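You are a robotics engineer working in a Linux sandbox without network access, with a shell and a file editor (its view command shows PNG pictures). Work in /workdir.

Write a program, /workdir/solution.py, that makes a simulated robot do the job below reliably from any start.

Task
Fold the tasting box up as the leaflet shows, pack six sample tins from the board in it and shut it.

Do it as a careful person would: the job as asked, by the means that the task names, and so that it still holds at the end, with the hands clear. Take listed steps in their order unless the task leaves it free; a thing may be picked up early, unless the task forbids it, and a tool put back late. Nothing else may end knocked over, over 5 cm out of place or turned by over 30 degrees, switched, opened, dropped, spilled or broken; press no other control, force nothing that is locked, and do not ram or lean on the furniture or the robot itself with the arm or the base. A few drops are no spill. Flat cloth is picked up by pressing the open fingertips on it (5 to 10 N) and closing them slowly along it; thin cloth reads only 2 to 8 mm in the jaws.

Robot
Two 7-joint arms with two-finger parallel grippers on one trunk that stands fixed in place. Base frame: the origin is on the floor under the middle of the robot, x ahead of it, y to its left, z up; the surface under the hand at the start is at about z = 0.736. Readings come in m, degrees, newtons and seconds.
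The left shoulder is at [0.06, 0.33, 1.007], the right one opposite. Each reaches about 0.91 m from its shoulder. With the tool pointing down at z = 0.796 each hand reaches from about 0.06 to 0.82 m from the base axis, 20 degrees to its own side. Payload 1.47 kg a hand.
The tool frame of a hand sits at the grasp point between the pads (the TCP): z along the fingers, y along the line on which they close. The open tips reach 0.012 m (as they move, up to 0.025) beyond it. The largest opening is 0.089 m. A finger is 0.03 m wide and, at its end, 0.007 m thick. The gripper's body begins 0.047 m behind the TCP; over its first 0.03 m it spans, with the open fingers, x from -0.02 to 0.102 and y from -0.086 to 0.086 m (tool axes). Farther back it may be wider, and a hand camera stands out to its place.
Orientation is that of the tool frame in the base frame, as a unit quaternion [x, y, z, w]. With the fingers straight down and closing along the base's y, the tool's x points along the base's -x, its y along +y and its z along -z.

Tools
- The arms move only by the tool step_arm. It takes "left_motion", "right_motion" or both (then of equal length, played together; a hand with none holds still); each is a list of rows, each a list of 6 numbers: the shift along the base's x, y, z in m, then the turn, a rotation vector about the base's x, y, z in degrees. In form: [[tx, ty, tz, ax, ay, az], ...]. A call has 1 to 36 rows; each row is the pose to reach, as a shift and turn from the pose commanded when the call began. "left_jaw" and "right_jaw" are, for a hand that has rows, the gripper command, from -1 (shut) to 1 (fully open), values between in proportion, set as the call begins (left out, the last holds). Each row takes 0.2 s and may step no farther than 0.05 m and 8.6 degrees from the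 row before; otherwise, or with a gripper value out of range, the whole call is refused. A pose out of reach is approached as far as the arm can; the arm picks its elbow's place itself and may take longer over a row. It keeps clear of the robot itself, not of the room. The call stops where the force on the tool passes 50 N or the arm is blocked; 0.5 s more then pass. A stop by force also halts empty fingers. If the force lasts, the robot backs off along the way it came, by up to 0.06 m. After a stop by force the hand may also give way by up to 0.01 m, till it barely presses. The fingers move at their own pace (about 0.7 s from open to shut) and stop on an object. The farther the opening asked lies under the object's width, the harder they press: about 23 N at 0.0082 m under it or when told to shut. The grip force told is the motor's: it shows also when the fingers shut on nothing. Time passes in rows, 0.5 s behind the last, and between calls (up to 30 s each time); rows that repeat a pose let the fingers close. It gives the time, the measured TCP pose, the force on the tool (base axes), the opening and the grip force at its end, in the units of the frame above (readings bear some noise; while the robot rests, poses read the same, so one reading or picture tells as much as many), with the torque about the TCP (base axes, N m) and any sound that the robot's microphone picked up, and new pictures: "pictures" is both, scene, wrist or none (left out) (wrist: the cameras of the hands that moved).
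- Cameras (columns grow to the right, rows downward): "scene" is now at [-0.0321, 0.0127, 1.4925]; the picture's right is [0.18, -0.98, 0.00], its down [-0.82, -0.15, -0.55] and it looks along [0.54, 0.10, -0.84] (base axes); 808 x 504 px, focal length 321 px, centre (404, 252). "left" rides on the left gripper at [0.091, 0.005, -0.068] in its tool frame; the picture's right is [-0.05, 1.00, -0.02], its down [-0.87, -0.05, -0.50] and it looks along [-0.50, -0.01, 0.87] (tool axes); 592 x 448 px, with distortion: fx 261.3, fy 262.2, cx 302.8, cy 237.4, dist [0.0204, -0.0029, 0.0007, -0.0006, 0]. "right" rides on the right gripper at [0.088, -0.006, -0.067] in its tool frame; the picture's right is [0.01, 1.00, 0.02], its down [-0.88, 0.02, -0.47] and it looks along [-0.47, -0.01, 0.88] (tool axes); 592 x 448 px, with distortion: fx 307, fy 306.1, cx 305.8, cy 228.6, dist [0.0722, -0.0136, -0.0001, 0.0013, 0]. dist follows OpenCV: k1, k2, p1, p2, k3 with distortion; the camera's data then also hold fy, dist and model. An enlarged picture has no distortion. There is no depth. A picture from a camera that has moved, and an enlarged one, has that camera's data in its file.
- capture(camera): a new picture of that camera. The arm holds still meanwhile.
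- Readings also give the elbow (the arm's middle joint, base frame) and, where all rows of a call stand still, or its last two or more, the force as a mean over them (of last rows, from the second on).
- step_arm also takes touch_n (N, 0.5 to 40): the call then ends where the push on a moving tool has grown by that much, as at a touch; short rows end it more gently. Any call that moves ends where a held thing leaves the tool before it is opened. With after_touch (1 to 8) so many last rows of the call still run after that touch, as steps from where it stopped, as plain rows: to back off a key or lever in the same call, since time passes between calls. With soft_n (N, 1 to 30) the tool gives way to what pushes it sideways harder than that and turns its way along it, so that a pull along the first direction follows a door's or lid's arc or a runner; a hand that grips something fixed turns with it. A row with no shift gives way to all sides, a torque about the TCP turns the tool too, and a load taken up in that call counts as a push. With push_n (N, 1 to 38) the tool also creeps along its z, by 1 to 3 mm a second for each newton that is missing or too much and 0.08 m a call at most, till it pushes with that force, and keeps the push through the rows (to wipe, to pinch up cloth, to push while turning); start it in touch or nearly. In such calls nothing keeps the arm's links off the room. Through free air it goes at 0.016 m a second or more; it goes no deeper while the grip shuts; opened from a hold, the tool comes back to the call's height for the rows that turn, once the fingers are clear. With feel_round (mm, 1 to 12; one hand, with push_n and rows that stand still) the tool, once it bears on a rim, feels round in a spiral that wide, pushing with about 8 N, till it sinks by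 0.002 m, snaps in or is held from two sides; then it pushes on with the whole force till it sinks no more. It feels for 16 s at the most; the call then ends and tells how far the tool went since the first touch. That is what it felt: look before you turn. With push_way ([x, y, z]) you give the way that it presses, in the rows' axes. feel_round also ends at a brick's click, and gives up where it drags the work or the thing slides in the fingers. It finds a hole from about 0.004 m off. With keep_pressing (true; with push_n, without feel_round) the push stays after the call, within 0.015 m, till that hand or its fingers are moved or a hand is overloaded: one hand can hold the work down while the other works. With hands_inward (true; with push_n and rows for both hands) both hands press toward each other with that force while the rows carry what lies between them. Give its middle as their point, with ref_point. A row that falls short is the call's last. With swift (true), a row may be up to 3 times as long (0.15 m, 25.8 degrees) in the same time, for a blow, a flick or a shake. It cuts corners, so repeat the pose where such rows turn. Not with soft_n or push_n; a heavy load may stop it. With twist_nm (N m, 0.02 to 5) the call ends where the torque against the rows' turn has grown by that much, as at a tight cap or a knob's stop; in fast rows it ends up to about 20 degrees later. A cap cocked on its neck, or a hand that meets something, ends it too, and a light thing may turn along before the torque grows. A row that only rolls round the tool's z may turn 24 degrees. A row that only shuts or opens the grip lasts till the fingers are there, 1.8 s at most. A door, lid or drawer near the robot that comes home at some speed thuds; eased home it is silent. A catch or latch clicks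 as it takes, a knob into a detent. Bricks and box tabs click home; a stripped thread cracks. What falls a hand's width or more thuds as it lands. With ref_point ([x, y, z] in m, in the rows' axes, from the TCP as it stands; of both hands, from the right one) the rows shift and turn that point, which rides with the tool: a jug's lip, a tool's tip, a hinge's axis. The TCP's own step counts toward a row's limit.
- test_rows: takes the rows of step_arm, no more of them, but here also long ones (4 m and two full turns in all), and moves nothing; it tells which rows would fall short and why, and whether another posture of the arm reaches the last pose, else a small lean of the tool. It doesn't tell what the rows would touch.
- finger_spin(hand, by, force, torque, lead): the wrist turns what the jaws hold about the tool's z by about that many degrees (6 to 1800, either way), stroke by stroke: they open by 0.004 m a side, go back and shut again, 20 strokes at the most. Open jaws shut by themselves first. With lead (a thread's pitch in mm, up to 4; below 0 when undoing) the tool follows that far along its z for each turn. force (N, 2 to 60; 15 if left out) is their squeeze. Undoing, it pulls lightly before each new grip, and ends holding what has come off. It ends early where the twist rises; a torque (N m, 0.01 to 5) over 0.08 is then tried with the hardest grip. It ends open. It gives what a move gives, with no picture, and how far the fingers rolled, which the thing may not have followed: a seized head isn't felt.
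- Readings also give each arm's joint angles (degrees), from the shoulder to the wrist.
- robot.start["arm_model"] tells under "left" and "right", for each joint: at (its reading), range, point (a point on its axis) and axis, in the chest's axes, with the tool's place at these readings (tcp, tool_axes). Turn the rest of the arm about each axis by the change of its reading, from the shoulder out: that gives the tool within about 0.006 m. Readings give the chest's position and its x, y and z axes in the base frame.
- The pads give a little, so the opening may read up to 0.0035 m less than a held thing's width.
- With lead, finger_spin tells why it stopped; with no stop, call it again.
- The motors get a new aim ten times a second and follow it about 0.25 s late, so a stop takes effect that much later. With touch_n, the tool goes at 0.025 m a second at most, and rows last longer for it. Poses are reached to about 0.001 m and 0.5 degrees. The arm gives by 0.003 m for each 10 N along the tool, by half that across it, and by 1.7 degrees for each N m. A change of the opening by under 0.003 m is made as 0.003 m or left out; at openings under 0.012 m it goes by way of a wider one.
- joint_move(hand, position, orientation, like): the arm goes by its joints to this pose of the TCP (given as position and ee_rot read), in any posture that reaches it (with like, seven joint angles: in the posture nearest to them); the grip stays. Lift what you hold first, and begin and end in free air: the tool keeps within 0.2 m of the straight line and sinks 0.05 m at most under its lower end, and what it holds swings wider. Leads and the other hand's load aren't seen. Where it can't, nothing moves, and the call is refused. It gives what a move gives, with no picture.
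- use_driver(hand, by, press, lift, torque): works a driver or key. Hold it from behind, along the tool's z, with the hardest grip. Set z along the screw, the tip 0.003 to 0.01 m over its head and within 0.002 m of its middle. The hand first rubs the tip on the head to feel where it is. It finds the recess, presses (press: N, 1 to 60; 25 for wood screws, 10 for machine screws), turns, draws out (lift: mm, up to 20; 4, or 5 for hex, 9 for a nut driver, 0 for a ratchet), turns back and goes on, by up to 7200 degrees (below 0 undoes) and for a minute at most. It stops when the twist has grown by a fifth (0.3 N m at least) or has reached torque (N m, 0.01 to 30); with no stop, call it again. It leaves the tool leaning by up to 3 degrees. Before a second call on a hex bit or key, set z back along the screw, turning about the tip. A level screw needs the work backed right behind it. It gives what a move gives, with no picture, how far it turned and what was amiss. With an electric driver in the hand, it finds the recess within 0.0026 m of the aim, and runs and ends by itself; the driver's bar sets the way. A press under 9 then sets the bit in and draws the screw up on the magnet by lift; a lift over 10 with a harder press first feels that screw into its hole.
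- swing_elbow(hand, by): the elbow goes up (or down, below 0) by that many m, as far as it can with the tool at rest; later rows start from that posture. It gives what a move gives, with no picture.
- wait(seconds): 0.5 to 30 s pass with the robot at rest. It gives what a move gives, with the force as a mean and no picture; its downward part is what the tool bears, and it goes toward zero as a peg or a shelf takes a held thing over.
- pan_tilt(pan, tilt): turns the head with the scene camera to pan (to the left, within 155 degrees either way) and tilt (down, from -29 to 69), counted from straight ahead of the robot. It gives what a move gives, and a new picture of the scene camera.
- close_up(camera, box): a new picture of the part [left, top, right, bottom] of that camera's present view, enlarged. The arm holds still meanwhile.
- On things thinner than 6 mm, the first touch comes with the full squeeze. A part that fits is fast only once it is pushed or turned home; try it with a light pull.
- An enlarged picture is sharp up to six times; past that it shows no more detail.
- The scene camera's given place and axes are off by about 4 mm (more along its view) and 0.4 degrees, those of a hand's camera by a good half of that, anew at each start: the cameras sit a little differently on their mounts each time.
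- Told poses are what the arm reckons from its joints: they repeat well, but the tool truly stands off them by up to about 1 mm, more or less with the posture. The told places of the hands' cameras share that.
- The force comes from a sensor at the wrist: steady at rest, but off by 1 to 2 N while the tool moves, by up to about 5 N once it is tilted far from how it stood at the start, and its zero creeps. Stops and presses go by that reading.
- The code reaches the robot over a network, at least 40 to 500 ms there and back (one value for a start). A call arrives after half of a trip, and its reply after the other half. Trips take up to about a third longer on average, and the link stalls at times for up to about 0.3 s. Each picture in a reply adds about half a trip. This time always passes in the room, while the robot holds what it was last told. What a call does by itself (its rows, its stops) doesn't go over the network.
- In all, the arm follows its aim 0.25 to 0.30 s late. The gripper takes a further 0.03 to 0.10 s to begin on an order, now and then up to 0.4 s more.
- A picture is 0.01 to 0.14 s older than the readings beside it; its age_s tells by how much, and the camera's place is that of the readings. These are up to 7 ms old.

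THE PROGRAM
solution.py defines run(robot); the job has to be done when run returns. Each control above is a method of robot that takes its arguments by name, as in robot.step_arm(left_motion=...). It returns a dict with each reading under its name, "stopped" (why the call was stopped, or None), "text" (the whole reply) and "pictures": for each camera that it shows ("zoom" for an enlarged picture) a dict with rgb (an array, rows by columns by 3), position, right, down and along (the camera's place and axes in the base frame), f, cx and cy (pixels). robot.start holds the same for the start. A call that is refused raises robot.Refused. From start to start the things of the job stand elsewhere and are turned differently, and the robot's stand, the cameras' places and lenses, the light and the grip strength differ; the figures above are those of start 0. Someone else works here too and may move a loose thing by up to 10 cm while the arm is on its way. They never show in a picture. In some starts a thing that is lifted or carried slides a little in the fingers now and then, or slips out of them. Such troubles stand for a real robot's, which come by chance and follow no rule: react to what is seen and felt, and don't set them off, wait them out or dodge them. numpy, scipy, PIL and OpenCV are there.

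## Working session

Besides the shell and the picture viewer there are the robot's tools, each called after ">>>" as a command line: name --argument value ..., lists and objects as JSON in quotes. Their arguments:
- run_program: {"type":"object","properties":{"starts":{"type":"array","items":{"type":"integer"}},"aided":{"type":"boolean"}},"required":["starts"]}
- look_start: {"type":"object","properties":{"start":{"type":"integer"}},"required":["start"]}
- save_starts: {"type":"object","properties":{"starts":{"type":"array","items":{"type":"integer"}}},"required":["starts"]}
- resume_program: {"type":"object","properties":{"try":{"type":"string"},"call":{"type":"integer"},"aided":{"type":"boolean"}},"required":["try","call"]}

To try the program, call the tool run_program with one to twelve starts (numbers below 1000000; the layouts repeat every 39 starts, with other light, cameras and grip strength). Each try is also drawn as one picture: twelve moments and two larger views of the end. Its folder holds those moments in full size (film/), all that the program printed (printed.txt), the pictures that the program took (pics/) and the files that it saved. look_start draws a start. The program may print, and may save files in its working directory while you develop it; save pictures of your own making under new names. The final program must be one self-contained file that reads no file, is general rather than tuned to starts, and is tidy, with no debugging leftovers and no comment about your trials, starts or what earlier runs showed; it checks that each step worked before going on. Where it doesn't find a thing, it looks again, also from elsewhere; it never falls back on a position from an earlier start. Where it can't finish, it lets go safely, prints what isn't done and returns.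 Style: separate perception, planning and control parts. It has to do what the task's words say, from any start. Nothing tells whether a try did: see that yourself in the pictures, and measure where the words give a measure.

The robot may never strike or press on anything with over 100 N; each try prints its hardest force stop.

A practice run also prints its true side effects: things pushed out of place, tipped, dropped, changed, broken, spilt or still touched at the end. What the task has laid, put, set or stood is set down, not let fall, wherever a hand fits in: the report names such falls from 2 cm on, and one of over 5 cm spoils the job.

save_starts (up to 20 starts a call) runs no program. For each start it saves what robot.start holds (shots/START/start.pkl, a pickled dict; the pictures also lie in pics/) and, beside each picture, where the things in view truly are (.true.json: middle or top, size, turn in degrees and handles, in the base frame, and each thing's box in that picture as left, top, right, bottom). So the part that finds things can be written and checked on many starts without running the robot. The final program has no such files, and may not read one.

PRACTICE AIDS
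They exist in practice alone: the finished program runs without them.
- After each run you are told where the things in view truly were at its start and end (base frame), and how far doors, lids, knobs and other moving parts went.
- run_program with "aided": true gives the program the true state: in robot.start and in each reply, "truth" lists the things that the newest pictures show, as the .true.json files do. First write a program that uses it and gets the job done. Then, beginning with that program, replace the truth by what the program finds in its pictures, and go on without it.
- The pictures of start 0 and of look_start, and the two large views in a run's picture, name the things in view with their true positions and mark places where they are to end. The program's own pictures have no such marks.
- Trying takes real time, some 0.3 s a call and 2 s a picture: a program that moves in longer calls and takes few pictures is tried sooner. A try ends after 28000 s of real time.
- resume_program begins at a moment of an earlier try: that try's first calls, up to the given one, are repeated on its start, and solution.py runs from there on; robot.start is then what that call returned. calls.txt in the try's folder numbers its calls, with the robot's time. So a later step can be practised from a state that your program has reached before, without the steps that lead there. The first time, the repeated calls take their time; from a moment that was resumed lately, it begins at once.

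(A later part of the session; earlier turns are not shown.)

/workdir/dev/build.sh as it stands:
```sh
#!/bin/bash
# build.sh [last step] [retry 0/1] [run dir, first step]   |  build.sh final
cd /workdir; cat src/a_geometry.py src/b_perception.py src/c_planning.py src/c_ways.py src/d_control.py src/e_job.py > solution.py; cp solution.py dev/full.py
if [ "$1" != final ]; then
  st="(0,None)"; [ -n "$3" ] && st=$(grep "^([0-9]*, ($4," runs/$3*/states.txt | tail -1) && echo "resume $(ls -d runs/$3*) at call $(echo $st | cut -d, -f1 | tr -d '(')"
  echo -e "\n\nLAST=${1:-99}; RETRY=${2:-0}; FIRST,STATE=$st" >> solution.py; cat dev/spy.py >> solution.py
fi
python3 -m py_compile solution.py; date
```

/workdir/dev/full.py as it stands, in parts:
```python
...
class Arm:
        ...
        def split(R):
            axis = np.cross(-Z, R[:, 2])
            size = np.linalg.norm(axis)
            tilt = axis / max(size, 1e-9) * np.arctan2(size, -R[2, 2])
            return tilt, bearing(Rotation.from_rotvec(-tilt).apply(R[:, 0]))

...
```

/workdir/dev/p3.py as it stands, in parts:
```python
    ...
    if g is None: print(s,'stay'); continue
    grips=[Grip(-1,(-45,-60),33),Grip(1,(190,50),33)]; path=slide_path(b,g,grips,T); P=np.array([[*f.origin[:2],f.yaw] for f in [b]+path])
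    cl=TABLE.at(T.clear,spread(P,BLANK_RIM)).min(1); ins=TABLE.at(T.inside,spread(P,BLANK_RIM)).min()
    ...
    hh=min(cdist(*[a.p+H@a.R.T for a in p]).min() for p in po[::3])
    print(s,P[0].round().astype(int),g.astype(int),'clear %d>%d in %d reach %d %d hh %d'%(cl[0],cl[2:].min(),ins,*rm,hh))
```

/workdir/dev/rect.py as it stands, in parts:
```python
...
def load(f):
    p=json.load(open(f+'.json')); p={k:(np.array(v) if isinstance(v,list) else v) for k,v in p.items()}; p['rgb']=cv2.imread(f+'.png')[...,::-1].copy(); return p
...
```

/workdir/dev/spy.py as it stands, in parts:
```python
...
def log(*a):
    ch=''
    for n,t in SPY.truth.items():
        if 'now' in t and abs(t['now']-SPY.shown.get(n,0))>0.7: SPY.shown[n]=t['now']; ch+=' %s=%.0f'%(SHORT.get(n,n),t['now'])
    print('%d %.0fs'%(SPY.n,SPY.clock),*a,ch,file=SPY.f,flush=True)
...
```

```bash
cd /workdir && rm .gitignore; mkdir -p bak; sed -i 's|^python3 -m py_compile|cp solution.py bak/$(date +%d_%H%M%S).py; python3 -m py_compile|' dev/build.sh; dev/build.sh 10 && sed -i "s/grips=\[Grip(-1,(-45,-60),33),Grip(1,(190,50),33)\]; path=slide_path(b,g,grips,T)/grips,path,c=plan_drag(b,g,T)/; s/%(cl\[0\],cl\[2:\].min(),ins,\*rm,hh))/%(cl[0],cl[2:].min(),ins,*rm,hh),[q.spot for q in grips],int(c),'%.0fs'%(time.process_time()-t0))/" dev/p3.py && python3 dev/p3.py
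```

```text
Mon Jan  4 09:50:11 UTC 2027
0 [476 218 -14] [494 192  85] clear 40>34 in 12 reach 54 146 hh 129 [(-90, -104), (258, 0)] 0 1s
1 [441 186  72] [446 222  75] clear -3>24 in -15 reach 36 120 hh 211 [(-138, 0), (258, 0)] 163 1s
2 [557 154  -7] [524 216  65] clear -20>49 in -45 reach 98 53 hh 127 [(-90, -104), (258, 0)] 308 1s
3 [469 101  28] [482 132  85] clear 93>82 in -25 reach 28 143 hh 179 [(-138, 0), (258, 0)] 0 1s
4 [480 148 140] [464 168  85] clear 5>32 in -6 reach 117 22 hh 229 [(-138, 0), (258, 0)] 58 1s
5 [525  65  62] [482 132  85] clear 0>38 in 62 reach 112 143 hh 227 [(-138, 0), (258, 0)] 88 1s
6 [566 103  97] [524 216  65] clear -4>41 in -5 reach 136 162 hh 216 [(-138, 0), (258, 0)] 104 1s
7 stay
8 stay
9 [516 333  83] [446 288  75] clear 60>27 in 12 reach 96 154 hh 210 [(-138, 0), (258, 0)] 0 0s
10 [489 181 -18] [476 138  85] clear 44>25 in -18 reach 57 123 hh 130 [(-90, -104), (258, 0)] 0 1s
11 [621  52 116] [530  90 100] clear -4>35 in -39 reach 152 137 hh 266 [(-138, 0), (258, 0)] 242 1s
12 [530 134 108] [482 186  85] clear 2>25 in 65 reach 135 126 hh 260 [(-138, 0), (258, 0)] 79 1s
13 [436 175   7] [482 186  85] clear 72>31 in -5 reach 4 136 hh 157 [(-138, 0), (258, 0)] 71 1s
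14 [514 321   6] [482 276  80] clear -18>13 in -49 reach 83 124 hh 127 [(-90, -104), (258, 0)] 423 1s
15 [467 135  55] [482 186  85] clear -6>45 in -6 reach 61 139 hh 191 [(-138, 0), (258, 0)] 179 1s
16 [527 179  28] [518 192  80] clear 107>76 in -24 reach 87 119 hh 166 [(-138, 0), (258, 0)] 7 1s
17 [497  79   5] [464 150  85] clear 12>24 in 5 reach 38 104 hh 158 [(-138, 0), (258, 0)] 33 1s
18 [543 214  68] [470 258  65] clear 14>28 in -15 reach 94 215 hh 200 [(-138, 0), (258, 0)] 20 1s
19 [555 152  -5] [518 192  80] clear 29>24 in -8 reach 95 57 hh 156 [(-138, 0), (258, 0)] 0 2s
20 [672  59 125] [524 222  75] clear -9>35 in -5 reach 90 138 hh 233 [(-138, 0), (258, 0)] 266 1s
21 [428 331   9] [434 312  70] clear 37>6 in -10 reach 10 165 hh 155 [(-138, 0), (258, 0)] 630 1s
22 [425 241  -4] [446 300  85] clear 17>23 in 23 reach 20 115 hh 129 [(-90, -104), (258, 0)] 47 1s
23 stay
24 [561 286  43] [494 234  85] clear 91>43 in 9 reach 141 134 hh 171 [(-138, 0), (258, 0)] 0 0s
25 [448  74 -12] [482 132  85] clear 48>29 in -13 reach 10 91 hh 158 [(-138, 0), (258, 0)] 32 1s
26 [645 110 127] [536 126  95] clear -34>27 in -36 reach 16 133 hh 263 [(-138, 0), (258, 0)] 796 1s
27 [550 193  10] [524 210  80] clear 25>25 in -11 reach 100 86 hh 155 [(-138, 0), (258, 0)] 0 1s
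28 [511 105  49] [482 132  85] clear 40>40 in 55 reach 85 143 hh 208 [(-138, 0), (258, 0)] 0 0s
29 [543 152  11] [524 216  65] clear 24>25 in -13 reach 89 87 hh 157 [(-138, 0), (258, 0)] 0 2s
30 stay
31 [545 261   2] [488 288  70] clear -12>1 in -44 reach 74 90 hh 127 [(-90, -104), (258, 0)] 845 1s
32 [481 -36  97] [518  96 100] clear 11>34 in -42 reach 135 124 hh 267 [(-138, 0), (258, 0)] 28 1s
33 [584 245 -23] [548 234  65] clear -21>22 in -44 reach 107 90 hh 114 [(-90, -104), (195, 95)] 642 1s
34 [605  73 109] [530 222  65] clear -12>24 in -27 reach 142 140 hh 215 [(-138, 0), (258, 0)] 234 1s
35 stay
36 [548 151 126] [530 210  60] clear 4>35 in -72 reach 73 146 hh 145 [(-138, 0), (195, -95)] 196 1s
37 [461 169 -27] [476 138  85] clear 13>25 in -14 reach 27 141 hh 130 [(-90, -104), (258, 0)] 21 1s
38 [421  85  56] [464 138  85] clear 4>37 in 12 reach 33 138 hh 208 [(-138, 0), (258, 0)] 85 1s
```

```bash
cd /workdir && dev/build.sh 99 0; cat > dev/lg.sh <<'E'
#!/bin/bash
# lg.sh run first_step last_step : log without free-air lines
awk -v a=${2:-0} -v b=${3:-99} '/STEP/{s=$4} s>=a&&s<=b' /workdir/runs/$1*/log.txt | python3 -c "
import sys,re
for l in sys.stdin:
    F=re.findall(r'F\[([^]]*)\]',l)
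    if F and all(abs(float(x))<1.5 for x in F[0].split()) and (len(F)==1) and '=' not in l and '>' not in l: continue
    print(re.sub(r' +',' ',l.rstrip())[:190])"
E
chmod +x dev/lg.sh
```

```text
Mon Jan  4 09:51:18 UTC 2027
```

>>> run_program --starts '[0,14,4,7]' --aided true

```text
start 0: the program ran to its end; ended at 124 s after 70 calls; force stops 1, the hardest at 50 N; side effects: taster is still touched; picture: runs/048_start0/film.png
truly, at the start (base frame, m): tasting box middle [0.488, 0.217, 0.738], turned -104.0 degrees; sample tin middle [0.476, -0.179, 0.757], turned -33.0 degrees; tasting box inside top [0.49, 0.217, 0.739], turned -104.0 degrees; sample tin middle [0.411, -0.06, 0.757], turned -138.0 degrees; sample tin middle [0.551, -0.178, 0.757], turned -73.0 degrees; sample tin middle [0.408, -0.14, 0.757], turned 45.0 degrees; sample tin middle [0.555, -0.107, 0.757], turned -127.0 degrees; sample tin middle [0.465, -0.077, 0.757], turned -89.0 degrees; tasting box right side middle [0.461, 0.11, 0.738], turned to 0.0 degrees (shut 90.0, open 0.0); board middle [0.478, -0.122, 0.741], turned -93.0 degrees; tasting box right front ear middle [0.369, 0.133, 0.738], turned to -0.0 degrees (shut 90.0, open 0.0); tasting box front wall middle [0.397, 0.24, 0.738], turned to -0.0 degrees (shut 90.0, open 0.0); tasting box wall top middle [0.371, 0.247, 0.738], turned to -0.0 degrees (shut 90.0, open 0.0); tasting box inner wall middle [0.345, 0.253, 0.738], turned to 0.0 degrees (shut 90.0, open 0.0); tasting box right back ear middle [0.551, 0.088, 0.738], turned to 0.0 degrees (shut 90.0, open 0.0); tasting box back wall middle [0.578, 0.195, 0.738], turned to -0.0 degrees (shut 90.0, open 0.0)
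truly, at the end (base frame, m): tasting box middle [0.483, 0.211, 0.738], turned -15.0 degrees; sample tin middle [0.476, -0.179, 0.757], turned -33.0 degrees; tasting box inside top [0.483, 0.213, 0.739], turned -15.0 degrees; sample tin middle [0.411, -0.06, 0.757], turned -138.0 degrees; sample tin middle [0.551, -0.178, 0.757], turned -73.0 degrees; sample tin middle [0.408, -0.14, 0.757], turned 45.0 degrees; sample tin middle [0.555, -0.107, 0.757], turned -127.0 degrees; sample tin middle [0.465, -0.077, 0.757], turned -89.0 degrees; tasting box left side middle [0.376, 0.24, 0.738], turned to 0.0 degrees (shut 90.0, open 0.0); tasting box front wall middle [0.459, 0.121, 0.738], turned to 0.0 degrees (shut 90.0, open 0.0); tasting box wall top middle [0.451, 0.094, 0.738], turned to -0.0 degrees (shut 90.0, open 0.0); tasting box right side middle [0.59, 0.182, 0.738], turned to 0.0 degrees (shut 90.0, open 0.0); tasting box left back ear middle [0.4, 0.329, 0.738], turned to 0.0 degrees (shut 90.0, open 0.0); tasting box right front ear middle [0.565, 0.091, 0.738], turned to 0.0 degrees (shut 90.0, open 0.0); tasting box inner wall middle [0.444, 0.068, 0.738], turned to 0.0 degrees (shut 90.0, open 0.0); tasting box left front ear middle [0.351, 0.148, 0.738], turned to 0.0 degrees (shut 90.0, open 0.0)
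truly, parts that move: tasting box right side turns from 90 (shut) to 0 (open) degrees: 0 at the start, 0 to 0 on the way, 0 at the end; tasting box right front ear turns from 90 (shut) to 0 (open) degrees: -0 at the start, -0 to -0 on the way, 0 at the end; tasting box front wall turns from 90 (shut) to 0 (open) degrees: -0 at the start, -0 to -0 on the way, 0 at the end; tasting box wall top turns from 90 (shut) to 0 (open) degrees: -0 at the start, -0 to -0 on the way, -0 at the end; tasting box inner wall turns from 90 (shut) to 0 (open) degrees: 0 at the start, 0 to 0.1 on the way, 0 at the end; tasting box right back ear turns from 90 (shut) to 0 (open) degrees: 0 at the start, 0 to 0 on the way, 0 at the end; tasting box back wall turns from 90 (shut) to 0 (open) degrees: -0 at the start, -0 to -0 on the way, 0 at the end; tasting box left front ear turns from 90 (shut) to 0 (open) degrees: -0 at the start, -0 to -0 on the way, 0 at the end
the blank did not slide; trying again
FAIL 2 Failure('the flap slipped off the finger')
Rs=0 Rfe=0 fw=0 top=-0 in=0 Rbe=0 bw=0 Lfe=0 Ls=0 tuck=0 lid=-0 Rw=0 Lw=0 Lbe=0

start 14: the program ran to its end; ended at 135 s after 71 calls; force stops 0; side effects: taster is still touched; picture: runs/048_start14/film.png
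truly, at the start (base frame, m): tasting box middle [0.518, 0.314, 0.738], turned -84.0 degrees; sample tin middle [0.651, -0.004, 0.757], turned -154.0 degrees; tasting box inside top [0.52, 0.314, 0.74], turned -84.0 degrees; sample tin middle [0.489, -0.025, 0.757], turned -74.0 degrees; sample tin middle [0.555, -0.004, 0.757], turned -29.0 degrees; sample tin middle [0.616, 0.084, 0.757], turned 39.0 degrees; sample tin middle [0.603, -0.044, 0.757], turned -8.0 degrees; sample tin middle [0.576, -0.099, 0.757], turned 0.0 degrees; tasting box front wall middle [0.425, 0.304, 0.738], turned to -0.0 degrees (shut 90.0, open 0.0); tasting box wall top middle [0.398, 0.302, 0.738], turned to -0.0 degrees (shut 90.0, open 0.0); tasting box inner wall middle [0.371, 0.299, 0.738], turned to 0.0 degrees (shut 90.0, open 0.0); tasting box left front ear middle [0.413, 0.414, 0.738], turned to -0.0 degrees (shut 90.0, open 0.0); tasting box right front ear middle [0.435, 0.194, 0.738], turned to -0.0 degrees (shut 90.0, open 0.0); tasting box left side middle [0.507, 0.424, 0.738], turned to 0.0 degrees (shut 90.0, open 0.0); tasting box right side middle [0.529, 0.204, 0.738], turned to 0.0 degrees (shut 90.0, open 0.0); tasting box back wall middle [0.611, 0.323, 0.738], turned to -0.0 degrees (shut 90.0, open 0.0)
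truly, at the end (base frame, m): tasting box middle [0.494, 0.279, 0.738], turned -19.0 degrees; tasting box inside top [0.495, 0.281, 0.74], turned -19.0 degrees; sample tin middle [0.489, -0.025, 0.757], turned -74.0 degrees; sample tin middle [0.555, -0.004, 0.757], turned -29.0 degrees; sample tin middle [0.603, -0.044, 0.757], turned -8.0 degrees; sample tin middle [0.576, -0.099, 0.757], turned 0.0 degrees; tasting box left side middle [0.39, 0.316, 0.738], turned to -0.0 degrees (shut 90.0, open 0.0); tasting box front wall middle [0.463, 0.191, 0.738], turned to 0.0 degrees (shut 90.0, open 0.0); tasting box right side middle [0.599, 0.243, 0.738], turned to 0.0 degrees (shut 90.0, open 0.0); tasting box right front ear middle [0.567, 0.153, 0.738], turned to 0.0 degrees (shut 90.0, open 0.0); tasting box left back ear middle [0.42, 0.403, 0.738], turned to 0.0 degrees (shut 90.0, open 0.0); tasting box wall top middle [0.454, 0.165, 0.738], turned to -0.1 degrees (shut 90.0, open 0.0); tasting box left front ear middle [0.358, 0.226, 0.738], turned to 0.0 degrees (shut 90.0, open 0.0); tasting box inner wall middle [0.445, 0.14, 0.738], turned to 0.1 degrees (shut 90.0, open 0.0); tasting box back wall middle [0.525, 0.367, 0.738], turned to 0.0 degrees (shut 90.0, open 0.0); tasting box right back ear middle [0.629, 0.33, 0.738], turned to 0.0 degrees (shut 90.0, open 0.0)
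truly, parts that move: tasting box front wall turns from 90 (shut) to 0 (open) degrees: -0 at the start, -0 to -0 on the way, 0 at the end; tasting box wall top turns from 90 (shut) to 0 (open) degrees: -0 at the start, -0.1 to -0 on the way, -0.1 at the end; tasting box inner wall turns from 90 (shut) to 0 (open) degrees: 0 at the start, 0 to 0.1 on the way, 0.1 at the end; tasting box left front ear turns from 90 (shut) to 0 (open) degrees: -0 at the start, -0 to -0 on the way, 0 at the end; tasting box right front ear turns from 90 (shut) to 0 (open) degrees: -0 at the start, -0 to -0 on the way, 0 at the end; tasting box left side turns from 90 (shut) to 0 (open) degrees: 0 at the start, 0 to 0 on the way, -0 at the end; tasting box right side turns from 90 (shut) to 0 (open) degrees: 0 at the start, 0 to 0 on the way, 0 at the end; tasting box back wall turns from 90 (shut) to 0 (open) degrees: -0 at the start, -0 to -0 on the way, 0 at the end
FAIL 2 Failure('the flap slipped off the finger')
fw=0 top=-0 in=0 Lfe=0 Rfe=0 Ls=-0 Rs=0 bw=0 Lbe=0 tuck=0 lid=-0 Lw=0 Rbe=0 Rw=0

start 4: the program ran to its end; ended at 274 s after 146 calls; force stops 1, the hardest at 50 N; side effects: taster is still touched; picture: runs/048_start4/film.png
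truly, at the start (base frame, m): tasting box middle [0.473, 0.15, 0.75], turned 50.0 degrees; sample tin middle [0.518, -0.18, 0.768], turned 18.0 degrees; tasting box inside top [0.471, 0.151, 0.752], turned 50.0 degrees; sample tin middle [0.43, -0.165, 0.768], turned -145.0 degrees; sample tin middle [0.504, -0.074, 0.768], turned -15.0 degrees; sample tin middle [0.409, -0.105, 0.768], turned -137.0 degrees; sample tin middle [0.356, -0.183, 0.768], turned 79.0 degrees; sample tin middle [0.345, -0.097, 0.768], turned -23.0 degrees; tasting box left side middle [0.402, 0.065, 0.75], turned to 0.0 degrees (shut 90.0, open 0.0); tasting box left front ear middle [0.475, 0.004, 0.75], turned to -0.0 degrees (shut 90.0, open 0.0); tasting box front wall middle [0.544, 0.09, 0.75], turned to -0.0 degrees (shut 90.0, open 0.0); tasting box wall top middle [0.565, 0.072, 0.75], turned to -0.0 degrees (shut 90.0, open 0.0); tasting box inner wall middle [0.586, 0.055, 0.75], turned to 0.0 degrees (shut 90.0, open 0.0); tasting box left back ear middle [0.331, 0.124, 0.75], turned to 0.0 degrees (shut 90.0, open 0.0); burr spring middle [0.505, -0.426, 0.755], turned -33.0 degrees; tasting box back wall middle [0.401, 0.209, 0.75], turned to -0.0 degrees (shut 90.0, open 0.0)
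truly, at the end (base frame, m): tasting box middle [0.458, 0.17, 0.75], turned 4.0 degrees; sample tin middle [0.518, -0.18, 0.768], turned 18.0 degrees; tasting box inside top [0.457, 0.172, 0.752], turned 4.0 degrees; sample tin middle [0.43, -0.165, 0.768], turned -145.0 degrees; sample tin middle [0.504, -0.074, 0.768], turned -15.0 degrees; sample tin middle [0.409, -0.105, 0.768], turned -137.0 degrees; sample tin middle [0.356, -0.183, 0.768], turned 79.0 degrees; sample tin middle [0.345, -0.097, 0.768], turned -23.0 degrees; tasting box back wall middle [0.45, 0.263, 0.75], turned to 0.0 degrees (shut 90.0, open 0.0); tasting box wall top middle [0.467, 0.05, 0.75], turned to -0.1 degrees (shut 90.0, open 0.0); tasting box inner wall middle [0.469, 0.023, 0.75], turned to 0.1 degrees (shut 90.0, open 0.0); tasting box left back ear middle [0.394, 0.234, 0.773], turned to 84.3 degrees (shut 90.0, open 0.0); tasting box right back ear middle [0.511, 0.244, 0.773], turned to 83.1 degrees (shut 90.0, open 0.0); tasting box front wall middle [0.465, 0.077, 0.75], turned to 0.0 degrees (shut 90.0, open 0.0); tasting box right front ear middle [0.52, 0.105, 0.773], turned to 82.3 degrees (shut 90.0, open 0.0); tasting box left front ear middle [0.406, 0.097, 0.773], turned to 82.6 degrees (shut 90.0, open 0.0)
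truly, parts that move: tasting box left side turns from 90 (shut) to 0 (open) degrees: 0 at the start, 0 to 160 on the way, 92 at the end; tasting box left front ear turns from 90 (shut) to 0 (open) degrees: -0 at the start, -75.2 to 82.6 on the way, 82.6 at the end; tasting box front wall turns from 90 (shut) to 0 (open) degrees: -0 at the start, -0 to -0 on the way, 0 at the end; tasting box wall top turns from 90 (shut) to 0 (open) degrees: -0 at the start, -0.1 to -0 on the way, -0.1 at the end; tasting box inner wall turns from 90 (shut) to 0 (open) degrees: 0 at the start, 0 to 0.1 on the way, 0.1 at the end; tasting box left back ear turns from 90 (shut) to 0 (open) degrees: 0 at the start, -75.1 to 84.4 on the way, 84.3 at the end; tasting box back wall turns from 90 (shut) to 0 (open) degrees: -0 at the start, -0 to -0 on the way, 0 at the end; tasting box right lid wing turns from 90 (shut) to 0 (open) degrees: 0 at the start, 0 to 0 on the way, 0 at the end
the blank did not slide; trying again
FAIL 8 Failure('the flap slipped off the finger')
Ls=92 Lfe=83 fw=0 top=-0 in=0 Lbe=84 bw=0 Rw=0 tuck=0 lid=-0 Rbe=83 Rs=92 Rfe=82 Lw=0

start 7: the program ran to its end; ended at 62 s after 44 calls; force stops 0; side effects: taster is still touched; picture: runs/048_start7/film.png
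truly, at the start (base frame, m): tasting box middle [0.524, 0.192, 0.734], turned -10.0 degrees; sample tin middle [0.61, -0.104, 0.753], turned -148.0 degrees; tasting box inside top [0.525, 0.194, 0.736], turned -10.0 degrees; sample tin middle [0.663, -0.102, 0.753], turned 0.0 degrees; sample tin middle [0.525, -0.162, 0.753], turned -3.0 degrees; sample tin middle [0.698, -0.185, 0.753], turned -9.0 degrees; sample tin middle [0.524, -0.218, 0.753], turned 156.0 degrees; sample tin middle [0.608, -0.203, 0.753], turned -172.0 degrees; board middle [0.615, -0.15, 0.738], turned -72.0 degrees; burr spring middle [0.686, -0.406, 0.739], turned -114.0 degrees; tasting box left front ear middle [0.398, 0.119, 0.734], turned to -0.0 degrees (shut 90.0, open 0.0); tasting box left side middle [0.416, 0.212, 0.734], turned to 0.0 degrees (shut 90.0, open 0.0); tasting box front wall middle [0.507, 0.1, 0.734], turned to -0.0 degrees (shut 90.0, open 0.0); tasting box wall top middle [0.502, 0.073, 0.734], turned to -0.0 degrees (shut 90.0, open 0.0); tasting box inner wall middle [0.498, 0.047, 0.734], turned to 0.0 degrees (shut 90.0, open 0.0); tasting box left back ear middle [0.433, 0.303, 0.734], turned to 0.0 degrees (shut 90.0, open 0.0)
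truly, at the end (base frame, m): tasting box middle [0.531, 0.195, 0.734], turned -11.0 degrees; sample tin middle [0.61, -0.104, 0.753], turned -148.0 degrees; tasting box inside top [0.532, 0.197, 0.736], turned -11.0 degrees; sample tin middle [0.663, -0.102, 0.753], turned 0.0 degrees; sample tin middle [0.525, -0.162, 0.753], turned -3.0 degrees; sample tin middle [0.698, -0.185, 0.753], turned -9.0 degrees; sample tin middle [0.524, -0.218, 0.753], turned 156.0 degrees; sample tin middle [0.608, -0.203, 0.753], turned -172.0 degrees; tasting box left side middle [0.423, 0.216, 0.736], turned to 3.3 degrees (shut 90.0, open 0.0); tasting box right side middle [0.64, 0.174, 0.735], turned to 0.0 degrees (shut 90.0, open 0.0); tasting box front wall middle [0.514, 0.103, 0.735], turned to 0.1 degrees (shut 90.0, open 0.0); tasting box right front ear middle [0.622, 0.081, 0.735], turned to 0.0 degrees (shut 90.0, open 0.0); tasting box left back ear middle [0.44, 0.307, 0.736], turned to 0.0 degrees (shut 90.0, open 0.0); tasting box wall top middle [0.509, 0.076, 0.735], turned to -0.0 degrees (shut 90.0, open 0.0); tasting box left front ear middle [0.405, 0.122, 0.736], turned to 0.0 degrees (shut 90.0, open 0.0); tasting box inner wall middle [0.504, 0.05, 0.735], turned to -0.0 degrees (shut 90.0, open 0.0)
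truly, parts that move: tasting box left front ear turns from 90 (shut) to 0 (open) degrees: -0 at the start, -0 to -0 on the way, 0 at the end; tasting box left side turns from 90 (shut) to 0 (open) degrees: 0 at the start, 0 to 3.3 on the way, 3.3 at the end; tasting box front wall turns from 90 (shut) to 0 (open) degrees: -0 at the start, -0 to 0.1 on the way, 0.1 at the end; tasting box wall top turns from 90 (shut) to 0 (open) degrees: -0 at the start, -0 to -0 on the way, -0 at the end; tasting box inner wall turns from 90 (shut) to 0 (open) degrees: 0 at the start, 0 to 0 on the way, -0 at the end; tasting box left back ear turns from 90 (shut) to 0 (open) degrees: 0 at the start, 0 to 0 on the way, 0 at the end; tasting box left lid wing turns from 90 (shut) to 0 (open) degrees: 0 at the start, 0 to 0 on the way, 0 at the end; tasting box lid flap turns from 90 (shut) to 0 (open) degrees: 0 at the start, 0 to 0 on the way, -0 at the end
FAIL 2 Failure('the flap slipped off the finger')
Lfe=0 Ls=3 fw=0 top=-0 in=-0 Lbe=0 Lw=0 tuck=-0 lid=-0 bw=0 Rs=0 Rfe=0 Rbe=0 Rw=0
```

```bash
cd /workdir; for s in 0 14 7; do echo == $s; dev/lg.sh 048_start$s 1| grep -v "fit.*q0.[5-9]x\|File\|^ \|^$"; done
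```

```text
== 0
10 18s STEP 1 calibrate
15 23s fit [473.6 218.0 -14.5] q0.90 err[-15.4 0.0 0.2 -0.5]
18 32s fit [476.3 217.9 -14.3] q1.00 err[-12.7 -0.1 0.2 -0.3]
19 34s L[271.0 1.0 11.5] F[-1.5 0.0 3.2] g0 R[-85.6 -90.9 11.4] F[-0.3 0.9 2.0] g0
20 42s L[130.4 209.2 12.0] F[-1.0 0.0 2.0] g0 R[52.4 -139.1 8.5] F[-1.0 -0.9 1.8] g0 > stopped in row 33 (right hand): the force on the tool passed its limit at 50 N (the readings are from a
28 53s fit [451.7 231.5 39.0] q0.90 err[-14.3 -2.5 -0.8 -0.0]
31 60s fit [451.6 231.1 39.1] q0.94 err[-14.4 -2.9 -0.8 0.1]
32 62s L[268.2 -7.6 11.6] F[-0.9 0.1 3.2] g0 R[-125.5 4.9 11.3] F[-1.5 -0.4 4.2] g0
33 68s L[192.3 122.4 11.5] F[5.1 -3.0 12.9] g0 R[-86.0 -147.6 11.1] F[-3.9 4.2 13.8] g0
41 78s fit [467.8 207.2 74.6] q1.00 err[-13.2 -1.8 -0.8 -0.4]
44 84s
47 89s
51 95s
54 99s
57 102s fit [467.9 207.2 74.6] q1.00 err[-13.1 -1.8 -0.8 -0.4]
57 102s fit [467.9 207.3 74.6] q1.00 err[-13.1 -1.7 -0.8 -0.4]
57 102s fit [479.0 213.8 74.8] q0.64 err[-2.0 4.8 -0.8 -0.2]
57 102s fit [479.0 202.0 74.9] q0.51 err[-2.0 -7.0 -0.8 -0.1]
57 102s fit [481.8 206.7 74.8] q0.91 err[0.8 -2.3 -0.8 -0.2]
57 102s fit [479.8 208.7 75.0] q0.88 err[-1.2 -0.3 -0.8 -0.0]
57 102s calib err[-17.9 -0.1 -0.8 -0.1] [-3.0 3.6 -2.9 0.0 -0.2 -1.9] [-0.9 -0.7 -0.1 0.8 -0.7 -0.2] [2.1 -0.2 -3.3 -0.1 1.4 -0.1]
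57 102s STEP 2 fold_side 1
60 107s fit [463.7 208.9 74.9] q0.99 err[-17.3 -0.1 -0.8 -0.1]
62 111s R[-17.5 -46.3 4.6] F[-2.8 1.4 24.2] g0
63 111s fit [465.0 210.1 75.1] q0.99 err[-18.0 -0.9 0.2 0.1]
64 115s L[12.0 122.3 80.9] F[0.3 0.1 0.4] g34 R[-19.0 -45.3 4.6] F[-4.2 2.6 27.6] g0
65 115s fit [465.6 210.8 74.8] q0.89 err[-17.4 -0.2 0.2 -0.2]
66 117s L[11.7 122.5 8.4] F[-0.2 -0.3 0.1] g34 R[-19.6 -44.9 4.6] F[-3.8 2.1 27.0] g0
67 118s L[11.9 121.5 3.7] F[-1.1 2.3 10.3] g34 R[-19.6 -45.0 4.6] F[-3.4 2.2 26.9] g0
68 120s L[12.1 111.2 3.7] F[-0.1 0.3 0.2] g34 R[-19.5 -45.1 4.6] F[-3.9 2.4 27.5] g0
69 123s L[12.2 95.9 30.3] F[0.0 0.3 0.0] g34 R[-19.4 -45.1 4.6] F[-3.7 2.0 26.9] g0
69 123s FAIL Traceback (most recent call last):
<run_path>.Failure: the flap slipped off the finger
69 123s END
== 14
10 18s STEP 1 calibrate
15 25s fit [513.8 322.6 6.3] q1.00 err[-5.2 7.6 -0.2 0.3]
18 34s fit [515.9 322.3 6.3] q1.00 err[-3.1 7.3 -0.2 0.3]
19 37s L[271.0 0.2 11.5] F[0.5 0.8 2.5] g0 R[-130.8 11.3 11.3] F[-0.0 -0.2 3.5] g0
20 45s L[134.4 224.7 11.4] F[6.4 -3.6 14.7] g0 R[-68.3 -108.0 11.3] F[-6.1 0.8 13.6] g0
21 48s L[71.5 206.1 11.1] F[4.1 5.1 13.3] g0 R[-76.7 -155.5 11.4] F[2.4 3.8 12.8] g0
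29 60s fit [501.6 292.3 60.9] q1.00 err[-4.4 6.3 -0.2 0.9]
32 68s fit [502.7 291.6 61.2] q1.00 err[-3.3 5.6 -0.2 1.2]
33 70s L[267.5 -10.4 11.1] F[0.1 -1.9 2.7] g0 R[-125.2 -1.9 11.3] F[-0.1 0.6 3.2] g0
34 77s L[243.8 66.8 10.8] F[3.5 5.8 16.0] g0 R[-138.8 -18.7 11.2] F[2.3 5.2 14.0] g0
42 88s fit [487.9 282.4 71.0] q0.96 err[-4.1 6.4 -0.2 0.0]
45 94s
48 99s
52 106s
55 111s
58 114s fit [488.4 282.1 71.2] q0.91 err[-3.6 6.1 -0.2 0.2]
58 114s fit [487.9 282.5 71.0] q0.98 err[-4.1 6.5 -0.2 0.0]
58 114s fit [490.2 276.9 70.4] q1.00 err[-1.8 0.9 -0.2 -0.6]
58 114s fit [492.1 274.5 70.6] q0.98 err[0.1 -1.5 -0.2 -0.4]
58 114s fit [496.8 279.3 71.0] q0.65 err[4.8 3.3 -0.2 -0.0]
58 114s fit [487.5 270.4 70.9] q0.84 err[-4.5 -5.6 -0.2 -0.1]
58 114s calib err[-0.4 -0.2 -0.2 -0.3] [1.9 2.0 -5.3 1.0 3.9 3.5] [-0.6 -0.1 -1.7 1.4 -0.6 -0.8] [4.7 2.0 3.5 -0.5 1.8 1.2]
58 114s STEP 2 fold_side 1
61 118s fit [491.7 275.8 70.7] q1.00 err[-0.3 -0.2 -0.2 -0.3]
63 122s R[-17.0 -46.4 4.9] F[-6.5 2.1 24.5] g0
64 122s fit [493.6 278.2 70.8] q1.00 err[-0.4 -0.8 -0.2 -0.2]
65 126s L[11.4 121.9 81.2] F[-0.2 -0.4 -0.1] g34 R[-19.6 -45.5 5.0] F[-4.6 2.0 26.9] g0
66 126s fit [493.9 278.8 70.8] q1.00 err[-0.1 -0.2 -0.2 -0.2]
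67 128s L[11.9 122.2 8.8] F[0.4 -0.6 0.3] g34 R[-20.1 -45.4 5.0] F[-5.3 2.0 26.8] g0
68 129s L[11.9 121.6 2.9] F[-1.7 5.4 17.3] g35 R[-20.1 -45.4 5.0] F[-4.7 1.9 26.7] g0
69 132s L[12.5 115.6 3.0] F[-0.5 15.0 20.4] g37 R[-20.1 -45.5 5.0] F[-5.2 1.8 27.6] g0
70 135s L[11.5 100.3 33.6] F[0.3 0.0 0.1] g34 R[-20.1 -45.6 5.0] F[-5.9 2.2 28.3] g0
70 135s FAIL Traceback (most recent call last):
<run_path>.Failure: the flap slipped off the finger
70 135s END
== 7
10 17s STEP 1 calibrate
15 23s fit [529.9 194.1 79.5] q1.00 err[3.9 1.1 -0.6 -0.5]
18 29s
21 32s
25 38s
28 42s
31 46s fit [529.9 194.1 79.5] q1.00 err[3.9 1.1 -0.6 -0.5]
31 46s fit [529.9 194.1 79.5] q1.00 err[3.9 1.1 -0.6 -0.5]
31 46s fit [525.3 197.8 79.0] q0.93 err[-0.7 4.8 -0.6 -1.0]
31 46s fit [522.7 188.0 79.1] q0.89 err[-3.3 -5.0 -0.6 -0.9]
31 46s fit [527.1 188.1 79.5] q0.81 err[1.1 -4.9 -0.6 -0.5]
31 46s fit [526.1 194.5 79.4] q0.83 err[0.1 1.5 -0.6 -0.6]
31 46s calib err[-0.3 -0.4 -0.6 -0.4] [0.0 2.2 -2.3 -0.7 -0.0 -0.6] [0.1 -2.7 -0.2 0.5 1.2 -3.0] [-2.1 0.4 2.5 0.2 -1.6 -3.1]
31 46s STEP 2 fold_side 1
34 49s fit [525.6 192.6 79.5] q1.00 err[-0.4 -0.4 -0.6 -0.5]
36 52s R[-17.5 -47.5 4.3] F[-5.4 4.2 25.2] g0
37 52s fit [527.2 194.2 79.6] q1.00 err[-0.8 -0.8 -0.6 -0.4]
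38 55s L[12.0 124.4 81.3] F[0.1 0.3 -0.1] g34 R[-19.3 -46.3 4.3] F[-6.5 5.6 27.9] g0
39 55s fit [527.1 194.0 79.5] q1.00 err[-0.9 -1.0 -0.6 -0.5]
40 56s L[12.0 123.0 8.1] F[0.3 0.1 -0.2] g34 R[-19.0 -46.5 4.3] F[-6.1 5.3 27.3] g0
41 58s L[11.8 123.3 3.9] F[1.4 3.2 10.2] g35 R[-18.9 -46.4 4.3] F[-5.5 5.1 27.4] g0
42 59s L[12.5 116.3 3.7] F[0.3 6.4 3.1] g35 R[-18.9 -46.5 4.3] F[-5.9 4.8 27.3] g0
43 62s L[12.1 97.2 30.8] F[0.3 0.1 -0.5] g34 R[-18.6 -49.5 4.2] F[-2.0 0.6 26.1] g0 Ls=3
43 62s FAIL Traceback (most recent call last):
<run_path>.Failure: the flap slipped off the finger
43 62s END
```

```bash
cd /workdir && dev/lg.sh 048_start4 1| grep -v "File\|^ \|^$"
```

```text
10 17s STEP 1 calibrate
15 23s fit [481.8 149.5 140.2] q0.85 err[8.8 0.5 -0.8 0.2]
18 31s fit [481.5 149.8 140.4] q0.93 err[8.5 0.8 -0.8 0.4]
19 34s L[256.1 -0.3 3.9] F[2.5 0.8 8.5] g0 R[-143.2 -12.4 11.3] F[-1.3 -0.3 2.6] g0
20 37s L[263.9 -74.2 4.1] F[0.4 -0.5 1.6] g0 R[-132.1 -53.2 11.6] F[0.2 1.8 1.9] g0 > stopped in row 13 (left hand): the force on the tool passed its limit at 50 N (the readings are from aft
28 49s fit [508.8 191.9 137.6] q0.85 err[8.8 -0.1 -0.8 -0.4]
31 55s fit [508.6 192.1 137.8] q0.92 err[8.6 0.1 -0.8 -0.2]
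32 58s L[257.5 0.1 4.0] F[1.7 2.2 9.1] g0 R[-140.3 -12.9 11.5] F[-0.4 -0.2 0.9] g0
33 64s L[166.1 -169.3 11.0] F[3.6 4.4 13.8] g0 R[-70.9 138.5 11.4] F[-4.2 -4.8 14.7] g0
41 75s fit [467.1 171.2 95.8] q0.97 err[9.1 0.2 -0.8 -0.2]
44 81s
47 85s
51 93s
54 98s
57 101s fit [467.1 171.3 95.8] q0.97 err[9.1 0.3 -0.8 -0.2]
57 101s fit [467.2 171.2 95.8] q0.97 err[9.2 0.2 -0.8 -0.2]
57 101s fit [456.0 175.0 95.6] q0.70 err[-2.0 4.0 -0.8 -0.4]
57 101s fit [460.7 163.9 95.6] q0.53 err[2.7 -7.1 -0.8 -0.4]
57 101s fit [458.0 170.5 96.0] q0.90 err[-0.0 -0.5 -0.8 -0.0]
57 101s fit [462.5 170.3 96.0] q0.25 err[4.5 -0.7 -0.8 -0.0]
57 101s calib err[-0.1 -0.8 -0.8 -0.4] [-1.0 3.2 -1.0 -2.3 -1.0 1.0] [0.4 -1.8 1.8 1.0 -0.6 0.6] [0.2 0.7 1.8 0.0 -0.0 3.1]
57 101s STEP 2 fold_side 1
60 105s fit [457.8 170.3 95.6] q1.00 err[-0.2 -0.7 -0.8 -0.4]
62 109s R[-18.7 -48.0 4.6] F[-1.9 4.1 25.1] g0
63 109s fit [459.5 171.8 95.7] q1.00 err[0.5 -1.2 -0.8 -0.3]
64 113s L[12.4 122.3 80.0] F[-0.2 0.1 0.2] g34 R[-20.2 -46.1 4.6] F[-3.2 6.0 28.6] g0
65 113s fit [459.5 171.4 95.7] q1.00 err[0.5 -1.6 -0.8 -0.3]
66 114s L[11.7 122.7 7.4] F[0.0 0.0 -0.1] g34 R[-19.7 -46.3 4.6] F[-2.7 5.4 28.0] g0
67 116s L[11.6 122.9 3.8] F[3.5 5.0 16.5] g35 R[-19.7 -46.3 4.6] F[-2.4 4.9 27.6] g0
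68 118s L[12.5 115.3 4.0] F[1.8 9.3 7.7] g36 R[-19.7 -46.3 4.6] F[-2.6 4.9 27.7] g0
69 121s L[14.4 103.6 30.2] F[1.1 11.4 3.0] g36 R[-19.7 -48.8 4.6] F[-2.3 2.5 27.7] g0 Ls=33
70 121s fit [461.8 172.3 95.2] q1.00 err[-0.2 -1.7 -0.8 0.2]
71 127s L[12.5 33.8 21.2] F[4.3 7.7 17.1] g36 R[-19.9 -47.2 4.7] F[-1.5 1.1 26.8] g0 Ls=152 Lfe=-43 Lbe=-43
72 129s L[12.5 33.9 15.8] F[3.8 5.4 14.9] g36 R[-19.9 -47.2 4.7] F[-1.4 1.1 26.9] g0 Ls=160 Lfe=-75 Lbe=-75
73 130s L[12.5 33.7 16.4] F[5.0 3.9 11.7] g36 R[-19.9 -47.2 4.7] F[-1.6 1.1 26.9] g0
74 132s L[12.6 34.8 16.3] F[4.4 2.9 9.7] g36 R[-19.9 -47.2 4.7] F[-1.7 1.3 26.7] g0 Ls=159 Lfe=-74 Lbe=-74
75 134s L[12.7 34.4 16.9] F[5.7 2.4 8.5] g35 R[-19.9 -47.3 4.7] F[-1.7 1.3 27.0] g0 Lbe=-73
76 136s L[13.0 89.7 51.3] F[0.0 -0.6 0.0] g34 R[-19.9 -47.2 4.7] F[-2.3 1.9 27.9] g0 Ls=93 Lfe=-40 Lbe=-40
77 136s L[12.4 89.9 80.8] F[-0.2 -0.2 0.1] g34 R[-19.9 -47.2 4.7] F[-1.9 1.5 27.2] g0
78 140s L[339.6 -40.0 129.6] F[-0.0 -0.1 -0.2] g34 R[-19.9 -47.2 4.7] F[-1.6 1.2 26.9] g0
79 140s fit [463.3 173.2 94.7] q1.00 err[0.3 -0.8 -0.8 -0.3]
80 140s angle left side 95
80 140s STEP 3 fold_side -1
81 142s L[339.9 -39.2 130.0] F[-0.1 -0.1 0.0] g34 R[-20.3 -45.8 4.7] F[-1.8 1.3 27.0] g0
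84 147s fit [458.9 169.9 94.2] q1.00 err[-0.1 -1.1 -0.8 0.2]
86 152s R[-18.6 44.0 4.3] F[-3.3 3.8 26.1] g0
87 152s fit [459.9 171.1 94.3] q1.00 err[-0.1 -0.9 -0.8 0.3]
88 155s L[12.0 -122.4 80.7] F[0.3 -0.0 -0.1] g34 R[-19.5 45.1 4.3] F[-3.1 4.1 27.4] g0
89 155s fit [459.9 171.2 94.3] q1.00 err[-0.1 -0.8 -0.8 0.3]
90 156s L[11.9 -122.3 7.3] F[-0.0 -0.2 0.0] g34 R[-19.7 45.2 4.3] F[-4.0 4.4 28.3] g0
91 158s L[12.2 -124.8 3.6] F[0.3 -0.1 4.4] g34 R[-19.7 45.2 4.3] F[-3.9 4.3 28.1] g0
92 160s L[12.4 -116.6 6.7] F[-0.7 -6.9 0.3] g36 R[-19.6 45.2 4.3] F[-4.1 4.5 28.3] g0 Rs=3
93 163s L[13.3 -103.5 35.7] F[0.6 -8.5 2.5] g36 R[-19.3 45.5 4.3] F[-3.8 4.4 28.1] g0 Rs=41
94 163s fit [459.0 171.8 94.7] q1.00 err[0.0 -1.2 -0.8 -0.3]
95 169s L[12.7 -41.2 26.0] F[3.9 -4.6 14.2] g36 R[-19.5 44.7 4.4] F[-3.4 4.4 27.9] g0 Rbe=-14 Rs=142 Rfe=-14
96 170s L[12.7 -37.8 22.2] F[5.1 -5.4 16.3] g36 R[-19.5 44.7 4.4] F[-3.4 4.3 27.9] g0 Rbe=-39 Rs=150 Rfe=-39
97 172s L[12.4 -34.4 16.6] F[5.7 -5.1 16.1] g36 R[-19.5 44.7 4.4] F[-3.4 4.2 27.7] g0 Rbe=-76 Rs=160 Rfe=-76
98 174s L[12.4 -33.9 16.8] F[5.6 -5.0 15.0] g36 R[-19.5 44.7 4.4] F[-3.3 4.4 27.9] g0
99 175s L[12.3 -35.2 16.3] F[6.1 -5.0 14.8] g36 R[-19.5 44.7 4.4] F[-3.5 4.4 27.9] g0
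100 177s L[12.8 -89.9 51.3] F[0.3 0.4 -0.1] g34 R[-19.5 44.7 4.4] F[-3.1 4.4 27.6] g0 Rbe=-41 Rs=92 Rfe=-41
101 178s L[12.4 -90.1 80.8] F[-0.2 0.0 -0.1] g34 R[-19.5 44.6 4.4] F[-3.5 4.6 28.1] g0
102 181s L[340.1 -40.1 130.6] F[-0.2 -0.1 0.0] g34 R[-19.1 44.6 4.4] F[-3.9 4.5 28.1] g0
103 181s fit [459.1 171.9 94.6] q1.00 err[0.1 -1.1 -0.8 -0.4]
104 181s angle right side 95
104 181s STEP 4 fold_back_ear -1
105 184s L[71.1 -137.3 71.8] F[0.1 -0.0 0.3] g0 R[-19.2 44.7 4.4] F[-3.5 4.3 27.9] g0
106 184s fit [459.1 171.9 94.7] q1.00 err[0.1 -1.1 -0.8 -0.3]
107 187s L[69.9 -137.0 10.7] F[-0.1 -0.1 0.3] g0 R[-19.1 44.5 4.4] F[-3.1 3.9 27.4] g0
108 192s L[101.7 -56.1 11.4] F[0.5 -0.2 -0.3] g0 R[-19.1 44.5 4.4] F[-2.8 3.7 27.6] g0 Rbe=63
109 196s L[93.0 -46.5 66.2] F[0.3 0.1 0.1] g0 R[-19.0 44.4 4.4] F[-2.7 3.4 27.2] g0 Rbe=83 Rs=84
109 196s STEP 5 fold_back_ear 1
110 198s L[92.9 -47.6 72.1] F[0.0 0.1 0.0] g0 R[-19.0 44.4 4.4] F[-2.8 3.8 27.6] g0
111 200s L[70.1 136.4 71.4] F[-0.2 -0.3 0.0] g0 R[-19.0 44.4 4.4] F[-2.7 3.7 27.5] g0
112 200s fit [459.3 173.9 94.6] q1.00 err[0.3 0.9 -0.8 -0.4]
113 203s L[70.5 137.6 11.0] F[-0.2 -0.2 0.4] g0 R[-21.0 44.6 4.4] F[-2.6 3.5 27.1] g0
114 208s L[102.5 56.5 10.8] F[0.4 0.9 0.2] g0 R[-21.0 44.6 4.4] F[-2.8 3.4 27.4] g0 Lbe=58
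115 212s L[92.8 47.4 65.9] F[0.2 -0.3 0.2] g0 R[-21.0 44.5 4.4] F[-1.6 2.0 26.5] g0 Ls=85 Lbe=84
115 212s STEP 6 fold_front_ear 1
120 220s fit [457.1 168.9 94.5] q0.99 err[0.1 -1.1 -0.8 -0.5]
122 223s L[39.9 -0.1 5.0] F[-1.7 -0.2 27.0] g0
123 223s fit [457.3 168.8 94.5] q0.99 err[0.3 -1.2 -0.8 -0.5]
124 227s L[40.0 0.1 5.0] F[-1.3 1.7 32.3] g0 R[-67.5 137.1 73.8] F[-0.4 0.7 -0.3] g0
125 227s fit [457.3 168.9 94.5] q1.00 err[0.3 -1.1 -0.8 -0.5]
126 229s L[39.9 0.0 5.0] F[-1.6 1.7 32.2] g0 R[-67.5 137.3 14.5] F[-0.5 0.6 -0.3] g0
127 234s L[39.9 0.0 5.0] F[-1.3 1.5 31.7] g0 R[-101.7 54.4 14.2] F[-0.6 1.4 -0.6] g0 Ls=92 Lfe=59
128 238s L[40.0 -0.1 5.0] F[-1.6 1.7 32.0] g0 R[-91.5 46.4 69.7] F[-0.2 0.6 -0.7] g0 Ls=84 Lfe=83
129 238s fit [457.3 169.0 94.4] q1.00 err[0.3 -1.0 -0.8 -0.6]
130 242s L[40.0 -0.1 5.0] F[-1.6 1.7 32.0] g0 R[-34.7 110.5 34.7] F[-0.2 0.6 -0.6] g0 Ls=92
130 242s STEP 7 fold_front_ear -1
131 243s L[40.0 -0.2 5.0] F[-1.4 1.5 32.0] g0 R[-35.1 110.6 74.9] F[-0.2 0.6 -0.7] g0
132 246s L[40.0 -0.2 5.0] F[-1.4 1.6 31.6] g0 R[-66.7 -138.3 74.0] F[-0.3 0.5 -0.3] g0
133 246s fit [457.5 168.9 94.5] q1.00 err[0.5 -1.1 -0.8 0.5]
134 248s L[40.2 0.0 5.0] F[-1.5 1.5 32.0] g0 R[-67.1 -137.6 13.5] F[-0.3 0.7 -0.2] g0
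135 253s L[40.2 -0.0 5.0] F[-1.5 1.4 31.5] g0 R[-101.4 -55.4 13.1] F[-0.6 0.0 -0.3] g0 Rfe=59
136 258s L[40.2 -0.0 5.0] F[-1.5 1.2 32.1] g0 R[-91.8 -46.8 68.2] F[-0.3 0.9 -0.5] g0 Rs=83 Rfe=82
137 258s fit [457.5 168.9 94.4] q1.00 err[-0.5 -1.1 -0.8 0.4]
138 262s L[40.2 -0.1 5.0] F[-1.2 1.7 32.2] g0 R[-34.5 -111.0 33.9] F[-0.3 0.8 -0.1] g0 Rs=92
138 262s STEP 8 fold_front_wall
139 263s L[40.2 -0.2 5.0] F[-1.6 0.8 31.3] g0 R[-34.6 -110.7 82.4] F[-0.1 0.8 -0.7] g0
140 264s L[40.2 -0.2 5.0] F[-0.6 2.2 33.0] g0 R[-155.9 -0.0 81.7] F[0.6 0.7 -0.1] g34
141 264s fit [457.5 169.0 94.4] q1.00 err[-0.5 -1.0 -0.8 0.4]
142 267s L[40.1 -0.1 5.0] F[-1.4 1.1 31.8] g0 R[-157.0 -0.5 8.1] F[0.2 0.3 -0.2] g34
143 268s L[40.1 -0.1 5.0] F[-1.3 1.0 31.3] g0 R[-156.4 -0.7 3.5] F[-1.3 2.3 6.0] g34
144 270s L[40.1 -0.1 5.0] F[-1.0 1.3 31.7] g0 R[-145.8 -1.2 6.1] F[-1.7 0.4 3.1] g34
145 273s L[40.1 -0.1 5.0] F[-1.4 1.1 31.6] g0 R[-125.0 -0.5 35.0] F[0.0 0.4 -0.5] g34
145 273s FAIL Traceback (most recent call last):
<run_path>.Failure: the flap slipped off the finger
145 273s END
```

```bash
cd /workdir && python3 - <<'E'
import pickle
st=pickle.load(open('shots/0/start.pkl','rb'))
print([k for k in st]); print(st['arm_model'].keys()); print(st['arm_model']['left'])
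E
ls runs/048_start4; head -c 600 runs/048_start4/calls.txt
```

```text
['stopped', 'text', 'clock', 'left_position', 'left_ee_rot', 'left_ft_force', 'left_wrist_torque', 'left_finger_gap', 'left_gripper_force', 'left_joint angles', 'left_elbow', 'right_position', 'right_ee_rot', 'right_ft_force', 'right_wrist_torque', 'right_finger_gap', 'right_gripper_force', 'right_joint angles', 'right_elbow', 'chest position', 'chest axes', 'head pan, tilt', 'pictures', 'arm_model']
dict_keys(['left', 'right'])
{'at': [65.05, -16.52, -35.4, 117.23, -9.75, 76.54, -146.89], 'range': [[-175.0, 175.0], [-116.0, 118.0], [-175.0, 175.0], [-3.0, 181.0], [-175.0, 175.0], [-95.0, 178.0], [-175.0, 175.0]], 'point': [[0.06, 0.33, 0.0], [0.06, 0.33, 0.0], [0.0249, 0.4055, 0.2809], [0.0697, 0.3812, 0.2931], [0.3709, 0.2007, 0.2877], [0.3709, 0.2007, 0.2877], [0.4346, 0.1592, 0.1907]], 'axis': [[0.0, 0.0, -1.0], [0.9067, 0.4218, 0.0], [0.1199, -0.2578, -0.9587], [0.5048, 0.8474, -0.1647], [-0.815, 0.5307, 0.2326], [0.5457, 0.838, 0.0], [-0.0002, 0.0001, 1.0]], 'slides': [False, False, False, False, False, False, False], 'tcp': [0.4347, 0.1592, 0.0409], 'tool_axes': [[-1.0, -0.0008, -0.0002], [-0.0008, 1.0, -0.0001], [0.0002, -0.0001, -1.0]]}
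calls.txt
film
film.png
fits.pkl
log.txt
pics
printed.txt
solution.py
states.txt
1 3.3 s step_arm
2 6.1 s step_arm
3 7.5 s pan_tilt
4 7.7 s capture
5 8.3 s close_up
6 11.8 s step_arm
7 12.0 s close_up
8 13.7 s step_arm
9 15.6 s step_arm
10 17.4 s step_arm
11 18.8 s step_arm
12 19.9 s step_arm
13 23.1 s step_arm
14 23.2 s capture
15 23.8 s close_up
16 28.5 s step_arm
17 30.6 s step_arm
18 30.8 s close_up
19 33.8 s step_arm
20 37.0 s step_arm
21 39.2 s step_arm
22 41.4 s step_arm
23 42.5 s step_arm
24 44.1 s step_arm
25 45.2 s step_arm
26 49.0 s step_arm
27 49.1 s capture
28 49.7 s close_up
29 53.5 s step_arm
30 55.2 s step_arm
31 55.4 s close_up
32 57.7 s step_arm
33 64.4 s
```

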